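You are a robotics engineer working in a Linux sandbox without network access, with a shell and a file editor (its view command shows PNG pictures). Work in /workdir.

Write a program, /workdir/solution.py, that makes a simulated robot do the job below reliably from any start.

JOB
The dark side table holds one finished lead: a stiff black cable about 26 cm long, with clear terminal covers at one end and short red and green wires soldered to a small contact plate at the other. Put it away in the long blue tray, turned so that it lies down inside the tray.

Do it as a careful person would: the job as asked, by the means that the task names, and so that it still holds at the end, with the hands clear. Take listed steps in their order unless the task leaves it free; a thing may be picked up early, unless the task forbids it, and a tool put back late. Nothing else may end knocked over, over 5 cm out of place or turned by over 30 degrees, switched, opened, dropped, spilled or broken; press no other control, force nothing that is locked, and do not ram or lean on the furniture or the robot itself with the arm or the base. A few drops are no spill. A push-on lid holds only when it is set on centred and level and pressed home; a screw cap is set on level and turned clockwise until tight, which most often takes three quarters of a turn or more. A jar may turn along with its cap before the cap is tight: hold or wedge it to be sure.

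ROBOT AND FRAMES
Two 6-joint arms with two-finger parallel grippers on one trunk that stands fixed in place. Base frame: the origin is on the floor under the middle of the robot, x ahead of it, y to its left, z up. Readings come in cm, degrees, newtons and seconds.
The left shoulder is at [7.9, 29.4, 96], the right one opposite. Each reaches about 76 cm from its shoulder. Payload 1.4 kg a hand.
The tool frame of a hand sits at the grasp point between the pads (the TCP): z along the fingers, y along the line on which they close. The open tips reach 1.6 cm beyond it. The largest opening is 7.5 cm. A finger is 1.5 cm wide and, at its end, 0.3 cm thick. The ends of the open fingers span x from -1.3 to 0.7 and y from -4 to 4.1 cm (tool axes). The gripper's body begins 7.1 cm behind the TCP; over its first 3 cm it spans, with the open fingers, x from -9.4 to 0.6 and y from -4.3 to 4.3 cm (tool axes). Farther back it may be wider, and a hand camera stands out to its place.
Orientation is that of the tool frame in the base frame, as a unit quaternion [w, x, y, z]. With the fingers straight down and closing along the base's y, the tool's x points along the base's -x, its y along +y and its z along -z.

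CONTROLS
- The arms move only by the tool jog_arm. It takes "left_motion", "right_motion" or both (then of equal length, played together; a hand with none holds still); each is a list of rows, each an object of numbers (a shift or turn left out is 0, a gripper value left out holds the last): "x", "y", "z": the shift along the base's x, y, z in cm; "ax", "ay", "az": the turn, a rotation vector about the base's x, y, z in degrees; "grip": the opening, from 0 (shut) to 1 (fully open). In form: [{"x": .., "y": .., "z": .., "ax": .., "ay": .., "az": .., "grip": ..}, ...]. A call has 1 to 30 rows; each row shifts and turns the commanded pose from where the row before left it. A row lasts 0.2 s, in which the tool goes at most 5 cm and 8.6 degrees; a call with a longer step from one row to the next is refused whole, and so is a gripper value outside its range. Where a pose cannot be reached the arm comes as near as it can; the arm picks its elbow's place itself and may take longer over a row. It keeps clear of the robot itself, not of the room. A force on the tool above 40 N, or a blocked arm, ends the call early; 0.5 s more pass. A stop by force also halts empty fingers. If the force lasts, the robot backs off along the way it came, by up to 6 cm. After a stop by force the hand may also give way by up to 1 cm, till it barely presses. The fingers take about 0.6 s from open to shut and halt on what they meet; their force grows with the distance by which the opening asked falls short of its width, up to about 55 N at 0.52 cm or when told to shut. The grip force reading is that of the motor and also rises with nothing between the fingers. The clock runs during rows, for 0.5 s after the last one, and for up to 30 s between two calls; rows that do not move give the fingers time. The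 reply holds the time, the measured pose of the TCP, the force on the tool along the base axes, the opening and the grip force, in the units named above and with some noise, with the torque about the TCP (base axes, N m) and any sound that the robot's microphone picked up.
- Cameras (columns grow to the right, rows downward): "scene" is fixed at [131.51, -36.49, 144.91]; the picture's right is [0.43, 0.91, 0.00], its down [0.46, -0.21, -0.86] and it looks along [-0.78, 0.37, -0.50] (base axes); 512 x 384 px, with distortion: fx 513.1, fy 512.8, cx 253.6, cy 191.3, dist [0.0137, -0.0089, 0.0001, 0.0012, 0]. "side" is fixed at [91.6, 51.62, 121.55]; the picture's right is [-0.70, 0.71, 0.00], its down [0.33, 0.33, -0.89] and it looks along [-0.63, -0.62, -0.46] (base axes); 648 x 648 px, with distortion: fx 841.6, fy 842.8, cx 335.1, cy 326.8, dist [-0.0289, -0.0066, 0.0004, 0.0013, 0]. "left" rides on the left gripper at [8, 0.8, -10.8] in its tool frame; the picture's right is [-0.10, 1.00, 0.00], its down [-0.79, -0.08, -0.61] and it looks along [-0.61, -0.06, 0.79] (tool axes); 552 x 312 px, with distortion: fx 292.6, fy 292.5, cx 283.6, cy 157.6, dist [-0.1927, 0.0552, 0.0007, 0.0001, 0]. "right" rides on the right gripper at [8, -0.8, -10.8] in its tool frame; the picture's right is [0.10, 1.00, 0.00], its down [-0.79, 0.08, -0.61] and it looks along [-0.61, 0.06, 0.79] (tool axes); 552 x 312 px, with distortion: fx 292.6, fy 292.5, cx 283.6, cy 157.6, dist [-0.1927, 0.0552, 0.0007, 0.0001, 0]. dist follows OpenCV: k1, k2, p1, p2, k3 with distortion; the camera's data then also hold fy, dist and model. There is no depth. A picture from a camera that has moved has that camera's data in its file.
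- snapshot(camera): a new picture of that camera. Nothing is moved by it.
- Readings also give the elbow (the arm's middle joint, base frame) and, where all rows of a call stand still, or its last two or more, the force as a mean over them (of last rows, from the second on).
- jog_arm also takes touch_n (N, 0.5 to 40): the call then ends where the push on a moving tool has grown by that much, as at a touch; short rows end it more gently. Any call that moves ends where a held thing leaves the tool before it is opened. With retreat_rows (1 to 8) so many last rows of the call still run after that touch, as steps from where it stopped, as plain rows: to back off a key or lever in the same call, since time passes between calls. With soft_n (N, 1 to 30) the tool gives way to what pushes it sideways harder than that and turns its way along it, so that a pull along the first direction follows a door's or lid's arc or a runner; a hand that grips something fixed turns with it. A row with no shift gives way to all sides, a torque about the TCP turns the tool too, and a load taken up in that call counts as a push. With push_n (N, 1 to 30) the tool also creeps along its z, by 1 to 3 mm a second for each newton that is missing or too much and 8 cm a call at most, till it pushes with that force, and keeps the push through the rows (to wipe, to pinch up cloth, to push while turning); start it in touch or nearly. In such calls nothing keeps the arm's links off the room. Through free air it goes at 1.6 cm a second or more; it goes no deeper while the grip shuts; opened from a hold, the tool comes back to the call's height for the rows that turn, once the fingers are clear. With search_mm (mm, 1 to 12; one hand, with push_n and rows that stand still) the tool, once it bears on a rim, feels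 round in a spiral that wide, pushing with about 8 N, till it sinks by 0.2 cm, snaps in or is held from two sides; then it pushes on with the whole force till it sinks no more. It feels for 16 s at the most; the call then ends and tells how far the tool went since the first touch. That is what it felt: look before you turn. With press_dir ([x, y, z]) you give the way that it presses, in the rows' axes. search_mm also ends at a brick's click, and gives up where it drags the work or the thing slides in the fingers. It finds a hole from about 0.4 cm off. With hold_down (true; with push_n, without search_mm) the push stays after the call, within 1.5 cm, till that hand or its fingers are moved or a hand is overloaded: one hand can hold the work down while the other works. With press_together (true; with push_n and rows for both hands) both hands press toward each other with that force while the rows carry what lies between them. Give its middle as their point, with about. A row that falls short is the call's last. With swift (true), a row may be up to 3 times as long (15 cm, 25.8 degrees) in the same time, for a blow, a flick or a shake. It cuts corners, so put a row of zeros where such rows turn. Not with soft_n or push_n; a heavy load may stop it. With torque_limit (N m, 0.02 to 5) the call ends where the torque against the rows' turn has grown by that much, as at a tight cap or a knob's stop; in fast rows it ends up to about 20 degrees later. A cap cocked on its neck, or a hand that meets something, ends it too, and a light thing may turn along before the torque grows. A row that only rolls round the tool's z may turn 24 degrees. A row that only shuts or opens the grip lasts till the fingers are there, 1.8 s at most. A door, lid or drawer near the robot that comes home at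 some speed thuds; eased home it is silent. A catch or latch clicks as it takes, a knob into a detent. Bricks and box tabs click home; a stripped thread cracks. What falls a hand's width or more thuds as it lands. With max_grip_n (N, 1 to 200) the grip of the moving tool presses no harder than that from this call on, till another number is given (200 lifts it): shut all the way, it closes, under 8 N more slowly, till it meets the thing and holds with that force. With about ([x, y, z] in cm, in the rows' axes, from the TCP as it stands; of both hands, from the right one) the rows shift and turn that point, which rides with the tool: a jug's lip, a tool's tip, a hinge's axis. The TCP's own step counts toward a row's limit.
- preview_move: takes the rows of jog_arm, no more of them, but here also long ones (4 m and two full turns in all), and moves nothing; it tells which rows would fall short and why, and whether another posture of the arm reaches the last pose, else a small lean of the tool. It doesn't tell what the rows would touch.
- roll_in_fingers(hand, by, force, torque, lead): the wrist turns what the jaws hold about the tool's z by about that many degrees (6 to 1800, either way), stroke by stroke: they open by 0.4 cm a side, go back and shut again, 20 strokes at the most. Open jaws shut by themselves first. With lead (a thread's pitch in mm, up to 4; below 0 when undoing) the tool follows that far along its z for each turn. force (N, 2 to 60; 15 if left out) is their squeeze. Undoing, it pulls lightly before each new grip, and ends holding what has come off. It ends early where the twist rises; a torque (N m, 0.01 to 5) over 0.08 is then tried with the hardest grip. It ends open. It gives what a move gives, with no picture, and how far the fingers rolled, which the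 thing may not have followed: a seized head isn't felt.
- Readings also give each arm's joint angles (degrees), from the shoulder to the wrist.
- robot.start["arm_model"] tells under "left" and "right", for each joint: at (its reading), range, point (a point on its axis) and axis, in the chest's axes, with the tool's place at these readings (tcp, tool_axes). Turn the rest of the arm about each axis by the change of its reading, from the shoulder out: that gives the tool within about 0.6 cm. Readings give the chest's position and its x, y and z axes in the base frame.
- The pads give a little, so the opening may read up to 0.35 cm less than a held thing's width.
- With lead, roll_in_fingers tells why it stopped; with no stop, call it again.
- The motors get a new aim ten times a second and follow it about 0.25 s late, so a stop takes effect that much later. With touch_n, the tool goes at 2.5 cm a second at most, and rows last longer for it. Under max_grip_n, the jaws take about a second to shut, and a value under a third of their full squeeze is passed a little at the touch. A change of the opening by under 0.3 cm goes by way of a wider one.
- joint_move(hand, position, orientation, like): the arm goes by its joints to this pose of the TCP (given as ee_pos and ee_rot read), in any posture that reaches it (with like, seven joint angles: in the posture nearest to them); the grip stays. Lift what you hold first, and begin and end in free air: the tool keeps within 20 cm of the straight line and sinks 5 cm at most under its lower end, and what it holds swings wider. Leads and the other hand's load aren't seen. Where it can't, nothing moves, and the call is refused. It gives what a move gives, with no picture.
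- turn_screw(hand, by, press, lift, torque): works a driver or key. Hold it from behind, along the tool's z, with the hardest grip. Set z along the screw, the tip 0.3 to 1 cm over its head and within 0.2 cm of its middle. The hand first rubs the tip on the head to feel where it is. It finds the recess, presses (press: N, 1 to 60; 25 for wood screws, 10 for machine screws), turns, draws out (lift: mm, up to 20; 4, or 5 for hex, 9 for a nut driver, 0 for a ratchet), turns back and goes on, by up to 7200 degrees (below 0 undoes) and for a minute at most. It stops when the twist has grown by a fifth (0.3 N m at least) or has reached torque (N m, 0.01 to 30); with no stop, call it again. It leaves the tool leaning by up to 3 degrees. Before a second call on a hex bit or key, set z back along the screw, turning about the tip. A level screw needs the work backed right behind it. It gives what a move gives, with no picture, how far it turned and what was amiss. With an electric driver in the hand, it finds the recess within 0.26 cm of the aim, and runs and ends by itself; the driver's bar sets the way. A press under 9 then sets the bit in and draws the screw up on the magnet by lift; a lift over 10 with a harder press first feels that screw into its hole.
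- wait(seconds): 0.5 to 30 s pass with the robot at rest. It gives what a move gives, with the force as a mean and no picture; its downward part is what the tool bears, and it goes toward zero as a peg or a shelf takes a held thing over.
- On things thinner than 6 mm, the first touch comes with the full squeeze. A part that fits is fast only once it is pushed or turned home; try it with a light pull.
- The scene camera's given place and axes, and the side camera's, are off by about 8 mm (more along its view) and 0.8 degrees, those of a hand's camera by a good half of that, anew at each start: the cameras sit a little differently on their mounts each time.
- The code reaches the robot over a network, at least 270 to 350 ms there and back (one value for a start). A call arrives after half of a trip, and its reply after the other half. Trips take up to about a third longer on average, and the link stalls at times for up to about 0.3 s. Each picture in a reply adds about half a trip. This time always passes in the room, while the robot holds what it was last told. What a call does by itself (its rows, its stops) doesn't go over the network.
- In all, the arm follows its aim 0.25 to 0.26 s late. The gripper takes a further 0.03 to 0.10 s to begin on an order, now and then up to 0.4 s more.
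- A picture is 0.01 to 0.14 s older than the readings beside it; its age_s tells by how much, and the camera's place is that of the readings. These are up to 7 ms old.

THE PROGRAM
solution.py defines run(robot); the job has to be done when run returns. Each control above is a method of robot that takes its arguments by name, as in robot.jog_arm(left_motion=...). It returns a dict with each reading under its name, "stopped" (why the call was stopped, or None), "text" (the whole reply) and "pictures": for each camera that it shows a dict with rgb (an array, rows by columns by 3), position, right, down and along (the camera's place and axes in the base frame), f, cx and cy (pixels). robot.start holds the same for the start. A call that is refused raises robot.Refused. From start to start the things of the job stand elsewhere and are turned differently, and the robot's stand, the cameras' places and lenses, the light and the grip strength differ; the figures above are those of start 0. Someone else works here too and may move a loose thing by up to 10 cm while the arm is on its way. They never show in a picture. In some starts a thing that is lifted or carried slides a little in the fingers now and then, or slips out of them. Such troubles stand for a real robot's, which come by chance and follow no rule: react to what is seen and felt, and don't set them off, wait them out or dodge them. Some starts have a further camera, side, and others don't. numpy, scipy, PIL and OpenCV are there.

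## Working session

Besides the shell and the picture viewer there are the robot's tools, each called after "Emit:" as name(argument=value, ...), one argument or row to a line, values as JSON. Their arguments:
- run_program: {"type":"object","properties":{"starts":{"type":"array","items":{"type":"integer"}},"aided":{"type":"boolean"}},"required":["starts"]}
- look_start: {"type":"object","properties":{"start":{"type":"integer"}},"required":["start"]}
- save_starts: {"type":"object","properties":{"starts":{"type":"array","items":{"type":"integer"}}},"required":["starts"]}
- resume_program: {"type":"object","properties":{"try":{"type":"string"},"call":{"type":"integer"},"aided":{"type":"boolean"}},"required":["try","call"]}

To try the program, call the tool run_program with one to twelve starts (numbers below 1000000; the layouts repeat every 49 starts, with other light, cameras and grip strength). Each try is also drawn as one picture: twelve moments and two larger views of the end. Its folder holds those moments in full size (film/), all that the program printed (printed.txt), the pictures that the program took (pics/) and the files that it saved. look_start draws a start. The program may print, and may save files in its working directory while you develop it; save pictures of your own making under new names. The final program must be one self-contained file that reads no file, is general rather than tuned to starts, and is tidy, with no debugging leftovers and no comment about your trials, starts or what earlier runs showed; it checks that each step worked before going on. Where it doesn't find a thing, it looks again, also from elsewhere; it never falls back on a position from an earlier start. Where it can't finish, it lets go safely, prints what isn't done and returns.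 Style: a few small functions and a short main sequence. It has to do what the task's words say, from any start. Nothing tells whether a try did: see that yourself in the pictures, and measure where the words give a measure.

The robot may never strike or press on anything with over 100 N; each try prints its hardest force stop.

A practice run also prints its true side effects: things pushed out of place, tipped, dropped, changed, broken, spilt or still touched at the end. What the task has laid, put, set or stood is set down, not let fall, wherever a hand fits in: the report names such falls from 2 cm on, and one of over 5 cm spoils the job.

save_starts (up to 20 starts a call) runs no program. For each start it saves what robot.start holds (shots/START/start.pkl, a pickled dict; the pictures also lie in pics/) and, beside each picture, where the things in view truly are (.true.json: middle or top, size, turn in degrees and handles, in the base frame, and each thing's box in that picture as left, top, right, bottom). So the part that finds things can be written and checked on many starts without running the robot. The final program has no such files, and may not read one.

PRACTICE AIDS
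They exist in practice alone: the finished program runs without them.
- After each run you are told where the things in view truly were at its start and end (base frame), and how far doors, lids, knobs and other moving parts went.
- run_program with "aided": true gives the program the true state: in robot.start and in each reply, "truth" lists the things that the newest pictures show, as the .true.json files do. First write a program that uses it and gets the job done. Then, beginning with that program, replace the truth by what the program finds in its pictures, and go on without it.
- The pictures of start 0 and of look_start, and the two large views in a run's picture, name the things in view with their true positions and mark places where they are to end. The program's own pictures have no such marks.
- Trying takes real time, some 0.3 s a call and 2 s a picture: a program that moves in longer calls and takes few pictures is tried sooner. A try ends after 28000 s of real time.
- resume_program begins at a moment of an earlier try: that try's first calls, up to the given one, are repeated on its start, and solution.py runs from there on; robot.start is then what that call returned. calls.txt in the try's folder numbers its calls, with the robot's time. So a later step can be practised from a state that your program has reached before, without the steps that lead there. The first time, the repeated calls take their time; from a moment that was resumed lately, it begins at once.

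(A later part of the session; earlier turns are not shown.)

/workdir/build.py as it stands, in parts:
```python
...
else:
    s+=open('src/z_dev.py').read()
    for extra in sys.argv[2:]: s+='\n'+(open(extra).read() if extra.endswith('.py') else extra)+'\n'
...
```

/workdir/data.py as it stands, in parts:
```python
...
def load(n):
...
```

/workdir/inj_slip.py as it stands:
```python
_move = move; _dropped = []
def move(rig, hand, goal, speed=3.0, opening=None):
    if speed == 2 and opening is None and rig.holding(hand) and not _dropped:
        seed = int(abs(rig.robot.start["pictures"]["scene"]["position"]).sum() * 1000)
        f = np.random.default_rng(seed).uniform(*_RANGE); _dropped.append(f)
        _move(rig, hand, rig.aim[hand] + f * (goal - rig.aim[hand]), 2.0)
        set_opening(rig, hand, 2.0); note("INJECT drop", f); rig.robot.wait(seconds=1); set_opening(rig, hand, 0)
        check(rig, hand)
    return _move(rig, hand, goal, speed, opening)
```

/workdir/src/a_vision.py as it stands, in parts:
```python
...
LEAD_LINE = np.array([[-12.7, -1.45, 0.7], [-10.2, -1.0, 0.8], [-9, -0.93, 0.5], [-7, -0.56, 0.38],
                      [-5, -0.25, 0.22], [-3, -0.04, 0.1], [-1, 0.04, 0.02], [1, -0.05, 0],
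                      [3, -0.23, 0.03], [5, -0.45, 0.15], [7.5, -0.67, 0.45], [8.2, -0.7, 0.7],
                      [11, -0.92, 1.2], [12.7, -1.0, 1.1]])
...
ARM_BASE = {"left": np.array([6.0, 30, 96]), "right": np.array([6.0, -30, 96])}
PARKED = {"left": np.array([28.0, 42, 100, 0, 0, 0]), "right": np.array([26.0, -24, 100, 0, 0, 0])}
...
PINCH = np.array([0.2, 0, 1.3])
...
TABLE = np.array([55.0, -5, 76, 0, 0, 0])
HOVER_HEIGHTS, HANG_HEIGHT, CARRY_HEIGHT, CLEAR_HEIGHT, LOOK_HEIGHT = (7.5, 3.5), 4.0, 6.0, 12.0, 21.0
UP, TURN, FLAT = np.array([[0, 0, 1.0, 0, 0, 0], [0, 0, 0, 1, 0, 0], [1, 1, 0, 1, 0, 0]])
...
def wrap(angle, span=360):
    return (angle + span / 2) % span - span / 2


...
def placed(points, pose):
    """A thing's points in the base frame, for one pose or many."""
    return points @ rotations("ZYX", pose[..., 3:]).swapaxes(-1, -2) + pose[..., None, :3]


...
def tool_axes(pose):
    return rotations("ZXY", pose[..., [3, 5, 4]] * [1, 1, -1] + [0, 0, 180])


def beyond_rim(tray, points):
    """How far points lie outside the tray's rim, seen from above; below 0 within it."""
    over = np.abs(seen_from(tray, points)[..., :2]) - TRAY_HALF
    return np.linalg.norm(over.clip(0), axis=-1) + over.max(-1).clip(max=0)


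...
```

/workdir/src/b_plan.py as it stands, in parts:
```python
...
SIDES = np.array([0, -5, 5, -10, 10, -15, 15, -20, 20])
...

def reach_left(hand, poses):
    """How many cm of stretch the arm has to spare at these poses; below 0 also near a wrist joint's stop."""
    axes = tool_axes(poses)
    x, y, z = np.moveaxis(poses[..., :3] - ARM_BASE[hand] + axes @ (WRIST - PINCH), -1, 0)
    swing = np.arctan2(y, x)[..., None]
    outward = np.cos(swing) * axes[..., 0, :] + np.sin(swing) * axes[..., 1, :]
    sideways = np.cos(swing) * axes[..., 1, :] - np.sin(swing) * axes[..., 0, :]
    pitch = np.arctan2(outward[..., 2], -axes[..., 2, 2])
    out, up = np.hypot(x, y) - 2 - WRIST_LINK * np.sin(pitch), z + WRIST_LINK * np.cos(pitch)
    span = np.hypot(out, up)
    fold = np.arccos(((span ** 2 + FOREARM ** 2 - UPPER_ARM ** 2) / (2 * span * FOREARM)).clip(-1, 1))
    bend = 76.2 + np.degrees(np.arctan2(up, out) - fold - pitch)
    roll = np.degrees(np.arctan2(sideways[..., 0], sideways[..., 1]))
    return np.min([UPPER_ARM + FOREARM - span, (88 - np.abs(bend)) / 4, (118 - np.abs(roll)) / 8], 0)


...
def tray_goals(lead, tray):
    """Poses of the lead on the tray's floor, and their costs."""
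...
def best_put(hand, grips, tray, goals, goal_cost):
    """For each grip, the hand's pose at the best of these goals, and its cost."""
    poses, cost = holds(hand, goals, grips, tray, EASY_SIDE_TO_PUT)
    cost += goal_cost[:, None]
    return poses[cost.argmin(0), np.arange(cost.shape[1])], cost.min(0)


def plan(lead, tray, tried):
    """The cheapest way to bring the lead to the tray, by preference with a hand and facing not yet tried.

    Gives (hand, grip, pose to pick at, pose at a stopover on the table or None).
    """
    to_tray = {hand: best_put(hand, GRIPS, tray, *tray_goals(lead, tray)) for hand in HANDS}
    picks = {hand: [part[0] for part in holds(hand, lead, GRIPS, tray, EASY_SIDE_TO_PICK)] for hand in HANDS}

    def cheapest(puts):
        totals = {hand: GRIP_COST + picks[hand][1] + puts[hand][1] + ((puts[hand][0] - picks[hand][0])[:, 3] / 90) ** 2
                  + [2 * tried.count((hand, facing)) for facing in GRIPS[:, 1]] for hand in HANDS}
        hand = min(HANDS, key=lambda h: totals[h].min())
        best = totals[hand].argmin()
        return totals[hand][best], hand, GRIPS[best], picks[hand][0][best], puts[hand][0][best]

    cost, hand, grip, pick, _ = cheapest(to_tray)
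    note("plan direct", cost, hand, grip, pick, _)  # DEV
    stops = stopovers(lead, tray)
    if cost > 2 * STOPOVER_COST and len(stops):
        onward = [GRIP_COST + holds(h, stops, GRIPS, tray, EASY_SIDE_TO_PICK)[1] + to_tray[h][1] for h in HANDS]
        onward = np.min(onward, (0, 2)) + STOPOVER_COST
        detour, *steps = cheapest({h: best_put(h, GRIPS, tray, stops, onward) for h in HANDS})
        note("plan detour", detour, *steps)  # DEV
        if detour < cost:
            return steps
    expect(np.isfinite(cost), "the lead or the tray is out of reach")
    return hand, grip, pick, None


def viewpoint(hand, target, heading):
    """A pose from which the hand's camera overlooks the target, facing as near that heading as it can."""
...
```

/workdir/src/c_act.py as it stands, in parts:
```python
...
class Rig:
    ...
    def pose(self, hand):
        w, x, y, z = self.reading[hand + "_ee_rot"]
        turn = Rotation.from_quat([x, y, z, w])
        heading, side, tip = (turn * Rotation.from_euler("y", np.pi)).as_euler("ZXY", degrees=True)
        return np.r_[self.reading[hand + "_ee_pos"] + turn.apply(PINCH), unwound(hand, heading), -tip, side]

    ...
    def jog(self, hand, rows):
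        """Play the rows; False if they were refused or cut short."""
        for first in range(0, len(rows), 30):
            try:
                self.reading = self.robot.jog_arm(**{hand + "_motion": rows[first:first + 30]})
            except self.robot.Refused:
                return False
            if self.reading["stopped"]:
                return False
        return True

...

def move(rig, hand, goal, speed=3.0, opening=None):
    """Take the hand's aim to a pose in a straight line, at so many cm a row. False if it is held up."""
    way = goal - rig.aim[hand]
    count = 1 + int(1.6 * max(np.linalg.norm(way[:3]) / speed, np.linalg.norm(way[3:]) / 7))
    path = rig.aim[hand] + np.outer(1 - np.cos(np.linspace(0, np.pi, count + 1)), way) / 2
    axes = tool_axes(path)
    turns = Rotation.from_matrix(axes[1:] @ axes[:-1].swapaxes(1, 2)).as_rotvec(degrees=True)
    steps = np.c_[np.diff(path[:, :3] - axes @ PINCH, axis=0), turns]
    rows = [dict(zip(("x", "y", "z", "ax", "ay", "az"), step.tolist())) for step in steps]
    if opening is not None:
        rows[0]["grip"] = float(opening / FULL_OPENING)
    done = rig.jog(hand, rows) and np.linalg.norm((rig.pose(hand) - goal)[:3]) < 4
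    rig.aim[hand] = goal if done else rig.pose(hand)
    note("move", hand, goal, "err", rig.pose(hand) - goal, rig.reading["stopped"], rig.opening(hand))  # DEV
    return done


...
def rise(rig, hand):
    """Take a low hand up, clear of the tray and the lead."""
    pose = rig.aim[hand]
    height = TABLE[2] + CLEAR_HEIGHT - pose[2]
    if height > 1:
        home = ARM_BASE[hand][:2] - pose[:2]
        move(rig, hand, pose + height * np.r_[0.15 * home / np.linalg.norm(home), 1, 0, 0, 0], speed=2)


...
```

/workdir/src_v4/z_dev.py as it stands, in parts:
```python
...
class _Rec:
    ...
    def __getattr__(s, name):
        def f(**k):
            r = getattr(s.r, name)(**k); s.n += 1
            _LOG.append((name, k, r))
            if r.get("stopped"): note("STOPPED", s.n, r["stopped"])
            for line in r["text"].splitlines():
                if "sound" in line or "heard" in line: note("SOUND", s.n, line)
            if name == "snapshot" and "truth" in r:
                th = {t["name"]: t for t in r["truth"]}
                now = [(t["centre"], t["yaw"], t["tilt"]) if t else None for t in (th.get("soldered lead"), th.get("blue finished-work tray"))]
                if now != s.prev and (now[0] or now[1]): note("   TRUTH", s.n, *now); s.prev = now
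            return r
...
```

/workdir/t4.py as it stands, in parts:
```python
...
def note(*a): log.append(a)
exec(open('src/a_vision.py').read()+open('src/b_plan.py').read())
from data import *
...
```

```bash
cd /workdir && cat > t10.py <<'EOF'
import pickle,numpy as np,glob
np.set_printoptions(precision=1,suppress=True,linewidth=200)
def note(*a): pass
exec(open('src/a_vision.py').read()+open('src/b_plan.py').read())
import sys
for f in sorted(glob.glob('runs/%s_start*/log.pkl'%sys.argv[1])):
    try: L=pickle.load(open(f,'rb'))
    except Exception as e: continue
    prev={};short=[]
    for e in L:
        if e[0]=='jog_arm':
            short+=[l for l in e[2]['text'].splitlines() if 'out of reach' in l or 'short' in l]
        if e[0]=='note' and e[1][0]=='move':
            hand,goal,err=e[1][1],np.array(e[1][2]),e[1][4]
            if len(goal)!=6: continue
            if hand in prev:
                path=prev[hand]+np.outer(np.linspace(0,1,21),goal-prev[hand]);r=reach_left(hand,path)
                if short or r.min()<0.2: print(f.split('/')[1],hand,prev[hand],goal,'ends %.1f %.1f min %.1f'%(r[0],r[-1],r.min()),[s[s.index('(row')+1:] for s in short])
            prev[hand]=goal;short=[]
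EOF
python3 t10.py '0[01][0-9]' | cut -c1-260
```

```text
Traceback (most recent call last):
  File "/workdir/t10.py", line 11, in <module>
    if e[0]=='jog_arm':
       ~^^^
KeyError: 0
```

```bash
cd /workdir && python3 t10.py '0[01][2356789]' 2>&1 | cut -c1-260;  python3 t10.py '010' 2>&1 | cut -c1-260
```

```text
009_start124 right [ 43.1  -8.9  97.  -48.5   0.    5. ] [44.5 -5.8 97.  82.  15.   0. ] ends 1.6 1.1 min -0.3 []
013_start26 right [ 42.5  -8.4  97.  -49.3   0.    5. ] [45.4 -6.4 97.  80.6 15.  -5. ] ends 1.8 2.9 min -1.0 ['row 11: joint 4 at its end (1 is at the shoulder); short by 0.3 cm and 3.0 degrees)']
013_start26 right [45.4 -6.4 97.  80.6 15.  -5. ] [ 48.3   8.1  83.8  95.6  20.  -10. ] ends 2.9 1.1 min 1.1 ["row 14: the arm can't take that pose from this posture; short by 1.0 cm and 1.0 degrees)"]
013_start26 right [ 48.4   8.1  79.8  95.   20.  -10. ] [44.7  4.2 88.   0.4  8.1  6.8] ends 2.0 0.1 min -1.1 []
013_start26 right [44.7  4.2 88.   0.4  8.1  6.8] [ 26. -24. 100.   0.   0.   0.] ends 0.1 1.2 min 0.1 []
013_start26 right [ 42.8  -8.3  97.  -49.3   0.    5. ] [45.4 -6.7 97.  81.2 15.  -5. ] ends 1.7 3.0 min -1.1 ['row 14: joint 4 at its end (1 is at the shoulder); short by 0.4 cm and 7.0 degrees)']
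013_start26 right [45.4 -6.7 97.  81.2 15.  -5. ] [ 48.2   7.9  83.9  96.2  20.  -10. ] ends 3.0 1.4 min 1.4 ["row 14: the arm can't take that pose from this posture; short by 1.0 cm and 1.0 degrees)"]
013_start26 right [ 48.1   7.8  77.8  93.6  20.  -10. ] [ 50.4  10.4  77.8  93.6  20.  -10. ] ends 2.8 -0.6 min -0.6 ["row 2: the arm can't take that pose from this posture; short by 1.5 cm and 0.0 degrees)"]
013_start26 right [ 50.4  10.4  77.8  93.6  20.  -10. ] [47.4  6.9 79.4  9.4 12.8  7.7] ends -0.6 0.1 min -2.0 []
013_start26 right [47.4  6.9 79.4  9.4 12.8  7.7] [47.4  6.9 78.8  9.4 12.8  7.7] ends 0.1 0.2 min 0.1 []
013_start26 right [47.4  6.9 78.   9.4 12.8  7.7] [46.3  5.9 88.   9.4 12.8  7.7] ends 0.3 -0.6 min -0.6 ["row 6: the arm can't take that pose from this posture; short by 0.9 cm and 0.0 degrees)"]
013_start26 right [46.3  5.9 88.   9.4 12.8  7.7] [ 26. -24. 100.   0.   0.   0.] ends -0.6 1.2 min -0.6 []
013_start26 right [ 42.6  -8.4  97.  -49.3   0.    5. ] [44.1 -5.6 97.  72.3 10.  -5. ] ends 1.7 1.6 min -3.1 ['row 8: joint 4 at its end (1 is at the shoulder); short by 0.3 cm and 3.0 degrees)']
013_start26 right [47.8  8.8 78.8 70.3 20.  -5. ] [46.8  7.8 88.  70.3 20.  -5. ] ends 0.8 -0.1 min -0.1 []
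013_start26 right [46.8  7.8 88.  70.3 20.  -5. ] [ 26. -24. 100.   0.   0.   0.] ends -0.1 1.2 min -0.1 ['row 19: joint 4 at its end (1 is at the shoulder); short by 1.3 cm and 2.0 degrees)']
013_start26 right [ 26. -24. 100.   0.   0.   0.] [ 42.6  -8.4  97.  -49.2   0.    5. ] ends 1.2 1.7 min 1.2 ['row 5: joint 6 at its end (1 is at the shoulder); short by 2.2 cm and 5.0 degrees)']
013_start26 right [ 42.6  -8.4  97.  -49.2   0.    5. ] [43.3 -3.6 97.  74.5 10.  -5. ] ends 1.7 1.2 min -3.6 []
```

```bash
cd /workdir && python3 - <<'EOF'
b=open('src/b_plan.py').read()
b+='''

def route(hand, start, goal, speed):
    """Poses from start to goal, easing in and out; off the straight line only as far as the arm's reach needs it."""
    def path(bow, count):
        share = (1 - np.cos(np.linspace(0, np.pi, count + 1)))[:, None] / 2
        return start + share * (goal - start) + np.sin(np.pi * share) * bow[..., None, :]

    pull, lean, side = np.array(list(product((0, 3, 6, 9), SIDES, SIDES))).T
    bows = np.c_[np.outer(pull, homeward(hand, (start + goal) / 2)), 0 * pull, 0 * pull, lean, side]
    spare = reach_left(hand, path(bows, 20))
    lack = (min(1, *spare[0, [0, -1]]) - spare.min(1)).clip(0)
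    bow = bows[np.argmin((pull / 5) ** 2 + (lean / 4) ** 2 + (side / 10) ** 2 + 20 * lack)]
    span = np.abs(goal - start) + 2 * np.abs(bow)
    if np.any(bow): note("bow", bow, lack[0], lack.min())  # DEV
    return path(bow, 1 + int(1.6 * max(np.linalg.norm(span[:3]) / speed, np.linalg.norm(span[3:]) / 7)))
'''
b=b.replace('''def reach_left(hand, poses):''','''def homeward(hand, pose):
    way = ARM_BASE[hand][:2] - pose[:2]
    return way / np.linalg.norm(way)


def reach_left(hand, poses):''')
open('src/b_plan.py','w').write(b)
c=open('src/c_act.py').read()
old=c[c.index('def move(rig'):c.index('    axes = tool_axes(path)')]
c=c.replace(old,'''def move(rig, hand, goal, speed=3.0, opening=None):
    """Take the hand's aim to a pose, at so many cm a row. False if it is held up or falls short."""
    path = route(hand, rig.aim[hand], goal, speed)
''')
c=c.replace('''    done = rig.jog(hand, rows) and np.linalg.norm((rig.pose(hand) - goal)[:3]) < 4
''','''    done = rig.jog(hand, rows) and np.all(np.abs(rig.pose(hand) - goal) < [3.5, 3.5, 3.5, 8, 8, 8])
''')
c=c.replace('''            if self.reading["stopped"]:
                return False''','''            if self.reading["stopped"] or hand + " hand out of reach" in self.reading["text"]:
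                return False''')
c=c.replace('''        home = ARM_BASE[hand][:2] - pose[:2]
        move(rig, hand, pose + height * np.r_[0.15 * home / np.linalg.norm(home), 1, 0, 0, 0], speed=2)''','''        move(rig, hand, pose + height * np.r_[0.15 * homeward(hand, pose), 1, 0, 0, 0], speed=2)''')
open('src/c_act.py','w').write(c)
z=open('src/z_dev.py').read()
z=z.replace('''if "sound" in line or "heard" in line:''','''if "sound" in line or "heard" in line or "out of reach" in line:''')
open('src/z_dev.py','w').write(z)
EOF
cat > t11.py <<'EOF'
import time,collections
log=[]
def note(*a): log.append(a)
exec(open('src/a_vision.py').read()+open('src/b_plan.py').read())
from data import *
import sys
np.set_printoptions(precision=1,suppress=True,linewidth=170)
rng=np.random.default_rng(1);stat=collections.defaultdict(list)
def seg(name,tag,hand,a,b,speed=2):
    log.clear();p=route(hand,a,b,speed);r=reach_left(hand,p)
    ax=tool_axes(p);turn=Rotation.from_matrix(ax[1:]@ax[:-1].swapaxes(1,2)).magnitude()*57.3
    st=np.linalg.norm(np.diff(p[:,:3]-ax@PINCH,axis=0),axis=1)
    bow=log[0][1] if log else np.zeros(6)
    stat[name].append((r.min(),np.linalg.norm(bow[:2]),abs(bow[4]),abs(bow[5]),turn.max(),st.max()))
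    if r.min()<0.2 or (name=='carry' and bow.any()): print(tag,name,hand,a,b,'min %.1f ends %.1f %.1f'%(r.min(),r[0],r[-1]),bow)
    return b
def rise(tag,hand,p): 
    h=88-p[2];return seg('rise',tag,hand,p,p+h*np.r_[.15*homeward(hand,p),1,0,0,0])
def sim(tag,L,T):
    v=viewpoint('right',T,wrap(T[3]-30,180)+30);seg('park-view',tag,'right',PARKED['right'],v,3)
    try: hand,grip,pick,stop=plan(L,T,[])
    except Setback: print(tag,'NO PLAN');return
    v2=viewpoint(hand,L,pick[3])
    if hand=='left': seg('view-park',tag,'right',v,PARKED['right'],3)
    seg('view-view',tag,hand,v if hand=='right' else PARKED[hand],v2,3)
    seg('view-hover',tag,hand,v2,pick+7.5*UP)
    put=stop if stop is not None else best_put(hand,grip,T,*tray_goals(L,T))[0][0]
    seg('carry',tag,hand,pick+7.5*UP,put+6.5*UP)
    up=rise(tag,hand,put+1*UP)
    seg('back',tag,hand,up,v if hand=='right' else PARKED[hand],3)
for n in range(49):
    s,l,t,th=load(n)
    L=np.array([*l['centre'][:2],76.3,l['yaw']+5,0,0]);T=np.array([*t['centre'][:2],76,t['yaw'],0,0.])
    L[:3]+=placed(np.array([[0,1.2,0]]),L*[0,0,0,1,1,1])[0]
    sim(f'{n}',L,T)
    for k in range(3):
        a=rng.uniform(0,6.3);d=np.r_[rng.uniform(2,10)*np.array([np.cos(a),np.sin(a)]),0,rng.uniform(-20,20),0,0]
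        L2,T2=(L+d,T) if k<2 else (L,T+d*[1,1,0,.3,0,0])
        if beyond_rim(T2,placed(LEAD_LINE,L2)).min()<1:continue
        sim(f'{n}.{k}',L2,T2)
for k,v in stat.items():
    v=np.array(v);print(k,len(v),'min',v[:,0].min().round(1),'bowed',(v[:,1:4].sum(1)>0).sum(),'max',v[:,1:].max(0))
EOF
OMP_NUM_THREADS=1 python3 t11.py
```

```text
45.0 carry left [ 54.9  19.5  83.8 -35.9  10.    0. ] [ 56.2  10.1  82.8  42.4  10.  -10. ] min 1.6 ends 1.6 2.0 [-2.9  0.9  0.   0.   0.   0. ]
park-view 179 min 1.0 bowed 0 max [0.  0.  0.  6.8 2.9]
view-view 179 min 1.0 bowed 4 max [6.  0.  5.  6.8 2.9]
view-hover 179 min 0.6 bowed 0 max [0.  0.  0.  5.6 2. ]
carry 179 min 0.4 bowed 1 max [3.  0.  0.  6.8 2. ]
rise 179 min 0.8 bowed 0 max [0.  0.  0.  0.  1.9]
back 179 min 0.8 bowed 0 max [0.  0.  0.  6.8 2.9]
view-park 26 min 1.0 bowed 0 max [0.  0.  0.  6.1 2.9]
```

```bash
cd /workdir && for r in 5 45 43 27 28; do echo == $r; grep -E '^(   TRUTH|touch|shut|put|held|plan)' runs/013_start$r/notes.txt | cut -c1-170; done
```

```text
== 5
   TRUTH 3 ([56.9, 10.8, 77.2], -21.0, 55) None
   TRUTH 7 ([56.9, 10.8, 77.2], -21.0, 55) ([64.5, -8.3, 78.0], -141.0, 0)
plan direct 21.53 right [-5.  1. 32.] [52.9 14.3 76.5 -8.5 32.  20. ] [ 61.  -10.3  76.9  45.5  32.    0. ]
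plan detour 14.40 left [-2.  1. 15.] [ 55.9  13.7  76.4 -13.6  15.    0. ] [53.   5.8 76.4 20.4 15.  -5. ]
touch [ 0.4  0.1  0.1 -0.2  0.6 -0.1] 4.18
shut 0.48 [ 55.9  11.9  76.4 -10.1  16.3  -0.8]
touch [ 0.3 -0.1  0.  -0.4  0.5 -0.4] 0.48
   TRUTH 37 ([54.5, 5.7, 77.5], 16.0, 41) ([64.5, -8.3, 78.0], -141.0, 0)
   TRUTH 42 ([54.6, 5.3, 77.2], 14.0, 55) ([64.5, -8.3, 78.0], -141.0, 0)
plan direct 7.19 right [-4.  1. 28.] [51.2  5.8 76.5 23.1 28.   0. ] [ 62.1  -9.7  76.9  43.2  28.  -10. ]
touch [ 0.1  0.2  0.4 -0.3  0.6 -0. ] 4.18
shut 0.49 [51.7  5.4 76.7 27.2 28.7 -0.6]
put [ 62.1  -9.7  76.9  43.2  28.  -10. ] 0.89 [ 10.4 -15.1   0.2  16.   -0.7  -9.4] False
   TRUTH 63 ([64.8, -8.5, 83.2], 33.0, 33) ([64.5, -8.3, 78.0], -141.0, 0)
held [  0.2   0.3   0.3  -1.7  -1.2 -22.9] [-4.4 -0.2 -0.4] [-4.  1. 28.] 0.76 0.79
put [ 61.9 -10.   76.9  46.6  28.  -10. ] 0.71 [-0.3 -0.4 -5.3  3.8 -0.   0.2] True
touch [ 0.7  0.3 -0.3 -0.7  1.7 -1. ] 0.49
   TRUTH 74 ([64.4, -8.8, 78.1], 36.0, 33) ([64.6, -8.3, 78.0], -141.0, 0)
   TRUTH 78 ([64.4, -8.8, 77.6], 33.0, 55) ([64.1, -7.8, 78.0], -142.0, 0)
== 45
   TRUTH 3 ([54.7, 16.0, 77.2], 140.0, 55) None
   TRUTH 7 ([54.7, 16.0, 77.2], 140.0, 55) ([62.6, -5.3, 78.0], -135.0, 0)
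plan direct inf right [ -7.   1. -10.] [ 60.7  11.2  76.8 154.4 -10.    0. ] [ 57.1 -11.8  77.2  54.1 -10.    0. ]
plan detour 13.94 left [ 2. -1. 10.] [ 53.1  16.   76.3 -39.5  10.    0. ] [51.2  8.7 76.3 20.2 10.   0. ]
touch [ 0.2  0.   0.1 -0.   0.6  0.2] 4.19
shut 0.51 [ 53.7  16.3  76.4 -36.4  11.    1.1]
touch [ 0.5 -0.1 -0.1  0.2  0.8 -0.8] 0.51
   TRUTH 38 ([51.8, 11.1, 77.6], -163.0, 52) ([62.6, -5.3, 78.0], -135.0, 0)
   TRUTH 43 ([51.7, 11.3, 77.2], -164.0, 55) ([62.6, -5.3, 78.0], -135.0, 0)
plan direct 7.66 right [ 4. -1. 28.] [49.1  9.3 76.3 14.4 28.   5. ] [ 61.3  -8.   76.7  38.5  28.  -10. ]
touch [ 0.1  0.3  0.6 -0.2  0.8  0.2] 4.20
shut 0.45 [49.6  9.1 76.8 15.7 29.   5.1]
put [ 61.3  -8.   76.7  38.5  28.  -10. ] 0.82 [ 11.6 -17.1  -0.   22.8  -1.  -15.1] False
   TRUTH 64 ([62.5, -4.9, 82.3], -142.0, 69) ([62.6, -5.3, 78.0], -135.0, 0)
   TRUTH 66 ([62.5, -5.0, 82.3], -142.0, 69) ([62.6, -5.3, 78.0], -135.0, 0)
held [ 0.5 -0.4  0.3 -2.3 -1.4 -4.3] [ 4.1 -0.9 -0.3] [ 4. -1. 28.] 0.96 0.98
put [ 61.3  -8.2  76.7  38.1  28.  -10. ] 0.84 [ 0.1 -0.3 -5.4  0.  -0.4  0.1] True
touch [ 0.3  0.3  0.4 -0.3  1.1 -0.3] 0.45
   TRUTH 73 ([62.6, -5.2, 78.2], -142.0, 68) ([62.7, -5.2, 78.0], -135.0, 0)
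   TRUTH 77 ([62.6, -5.3, 77.6], -141.0, 54) ([62.7, -5.2, 78.0], -135.0, 0)
== 43
   TRUTH 3 ([50.1, 13.6, 77.2], -79.0, 55) None
   TRUTH 7 ([50.1, 13.6, 77.2], -79.0, 55) ([62.8, -5.9, 78.0], 40.0, 0)
plan direct 15.16 right [ 4. -1. 28.] [ 52.7  10.7  76.4  99.2  28.  -20. ] [60.5 -8.4 76.8 33.6 28.  -5. ]
plan detour 12.95 left [-1.  1.  0.] [ 51.7  15.6  76.3 -75.1   0.    0. ] [  53.3   11.4   76.3 -120.6    0.     0. ]
touch [ 0.2 -0.2  0.1 -0.4  0.3  0.5] 4.21
shut 0.46 [ 50.4  15.2  76.3 -73.7   0.2  -0.4]
touch [ 0.2  0.   0.3  0.2 -0.   0.7] 0.46
   TRUTH 36 ([50.9, 10.9, 77.9], -121.0, 55) ([62.8, -5.9, 78.0], 40.0, 0)
   TRUTH 41 ([50.4, 11.3, 77.2], -124.0, 55) ([62.8, -5.9, 78.0], 40.0, 0)
plan direct 6.35 right [ 4. -1. 28.] [49.9  7.4 76.3 53.  28.   0. ] [60.2 -8.8 76.7 32.8 28.   0. ]
touch [-0.4 -0.4  0.9 -0.6 -0.6 -0.1] 4.20
shut 0.49 [48.1  8.1 77.1 55.2 28.3  0.7]
put [60.2 -8.8 76.7 32.8 28.   0. ] 0.04 [ 12.1 -16.9  -0.4 -22.4  -0.3  -0.7] False
   TRUTH 63 ([63.1, -5.2, 81.9], -146.0, 55) ([62.8, -5.9, 78.0], 40.0, 0)
   TRUTH 65 ([63.1, -5.2, 81.8], -146.0, 55) ([62.8, -5.9, 78.0], 40.0, 0)
held [ 0.4 -0.1  0.2 -1.3 -0.2  6.2] [ 4.3 -0.6 -0. ] [ 4. -1. 28.] 0.89 0.97
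put [59.7 -8.6 76.7 33.3 28.   0. ] 0.00 [-0.4  0.1 -5.1  0.2 -0.1  0.3] True
touch [ 0.1 -0.  -0.1 -0.   0.4 -0.3] 0.49
   TRUTH 73 ([62.6, -5.4, 77.7], -146.0, 55) ([62.8, -5.9, 78.0], 40.0, 0)
   TRUTH 77 ([62.6, -5.4, 77.6], -146.0, 54) ([62.8, -5.9, 78.0], 40.0, 0)
== 27
   TRUTH 3 ([41.4, -0.3, 77.2], 3.0, 55) None
   TRUTH 7 ([41.4, -0.3, 77.2], 3.0, 55) ([61.2, -17.5, 78.0], -138.0, 0)
plan direct 2.68 right [-2.  1. 20.] [40.1  1.6 76.4 10.  20.   0. ] [ 60.  -17.8  76.8  43.9  20.   -5. ]
touch [0.2 0.4 0.2 0.2 0.4 0.8] 4.22
shut 0.44 [40.4  2.4 76.5 10.4 21.   1.5]
put [ 60.  -17.8  76.8  43.9  20.   -5. ] 0.31 [ 19.7 -20.2   0.2  33.4  -1.   -6.5] False
   TRUTH 29 ([61.6, -17.9, 82.6], 42.0, 45) ([61.2, -17.5, 78.0], -138.0, 0)
   TRUTH 31 ([61.6, -18.0, 82.6], 42.0, 45) ([61.2, -17.5, 78.0], -138.0, 0)
held [-0.2  0.2  0.4  5.9  1.2 -7.2] [-2.  -0.  -0.4] [-2.  1. 20.] 0.93 0.75
put [ 59.8 -17.4  76.8  43.6  20.   -5. ] 0.24 [-0.4  0.2 -5.   0.  -0.4  0.6] True
touch [ 0.6  0.  -0.1 -0.   0.9 -0.9] 0.44
   TRUTH 39 ([61.1, -18.1, 78.0], 42.0, 45) ([61.4, -17.5, 78.0], -137.0, 0)
   TRUTH 43 ([61.4, -18.4, 77.6], 40.0, 54) ([61.4, -17.5, 78.0], -137.0, 0)
== 28
   TRUTH 3 ([43.7, 0.8, 77.2], 23.0, 55) None
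   TRUTH 7 ([43.7, 0.8, 77.2], 23.0, 55) ([54.4, -8.9, 78.0], 25.0, 0)
plan direct 1.11 right [-1.  1. 15.] [42.8  1.5 76.3 26.7 15.   0. ] [53.6 -8.9 76.7 24.3 15.   0. ]
touch [ 0.2  0.1  0.5 -0.3  0.7  0.4] 4.18
shut 0.49 [42.4  2.9 76.7 28.  15.9  1.1]
put [53.7 -8.9 76.7 24.3 15.   0. ] 0.00 [ 11.3 -11.8  -0.   -3.6  -0.9  -1.1] False
   TRUTH 28 ([54.6, -10.1, 82.2], 24.0, 52) ([54.4, -8.9, 78.0], 25.0, 0)
held [ 0.3 -0.8  0.4  2.2 -0.1 -5.1] [-0.9  1.  -0.2] [-1.  1. 15.] 0.92 0.78
put [53.9 -8.8 76.7 22.6 15.   0. ] 0.04 [ 0.1 -0.1 -4.9 -1.9 -0.2  0.2] True
touch [ 0.1  0.3 -0.1  0.3  0.5  0. ] 0.49
   TRUTH 38 ([54.5, -10.2, 78.0], 22.0, 52) ([54.4, -8.9, 78.0], 25.0, 0)
   TRUTH 42 ([54.6, -10.4, 77.6], 20.0, 54) ([54.4, -8.9, 78.0], 25.0, 0)
```

```bash
cd /workdir && sed -i 's/(7.5, 3.5), 4.0, 6.0/(7.5, 3.5), 3.2, 6.0/' src/a_vision.py && python3 build.py dev inj_slip.py "_RANGE=(0.45,0.85); _NOSIDE=True"
```

```text
761 lines
```

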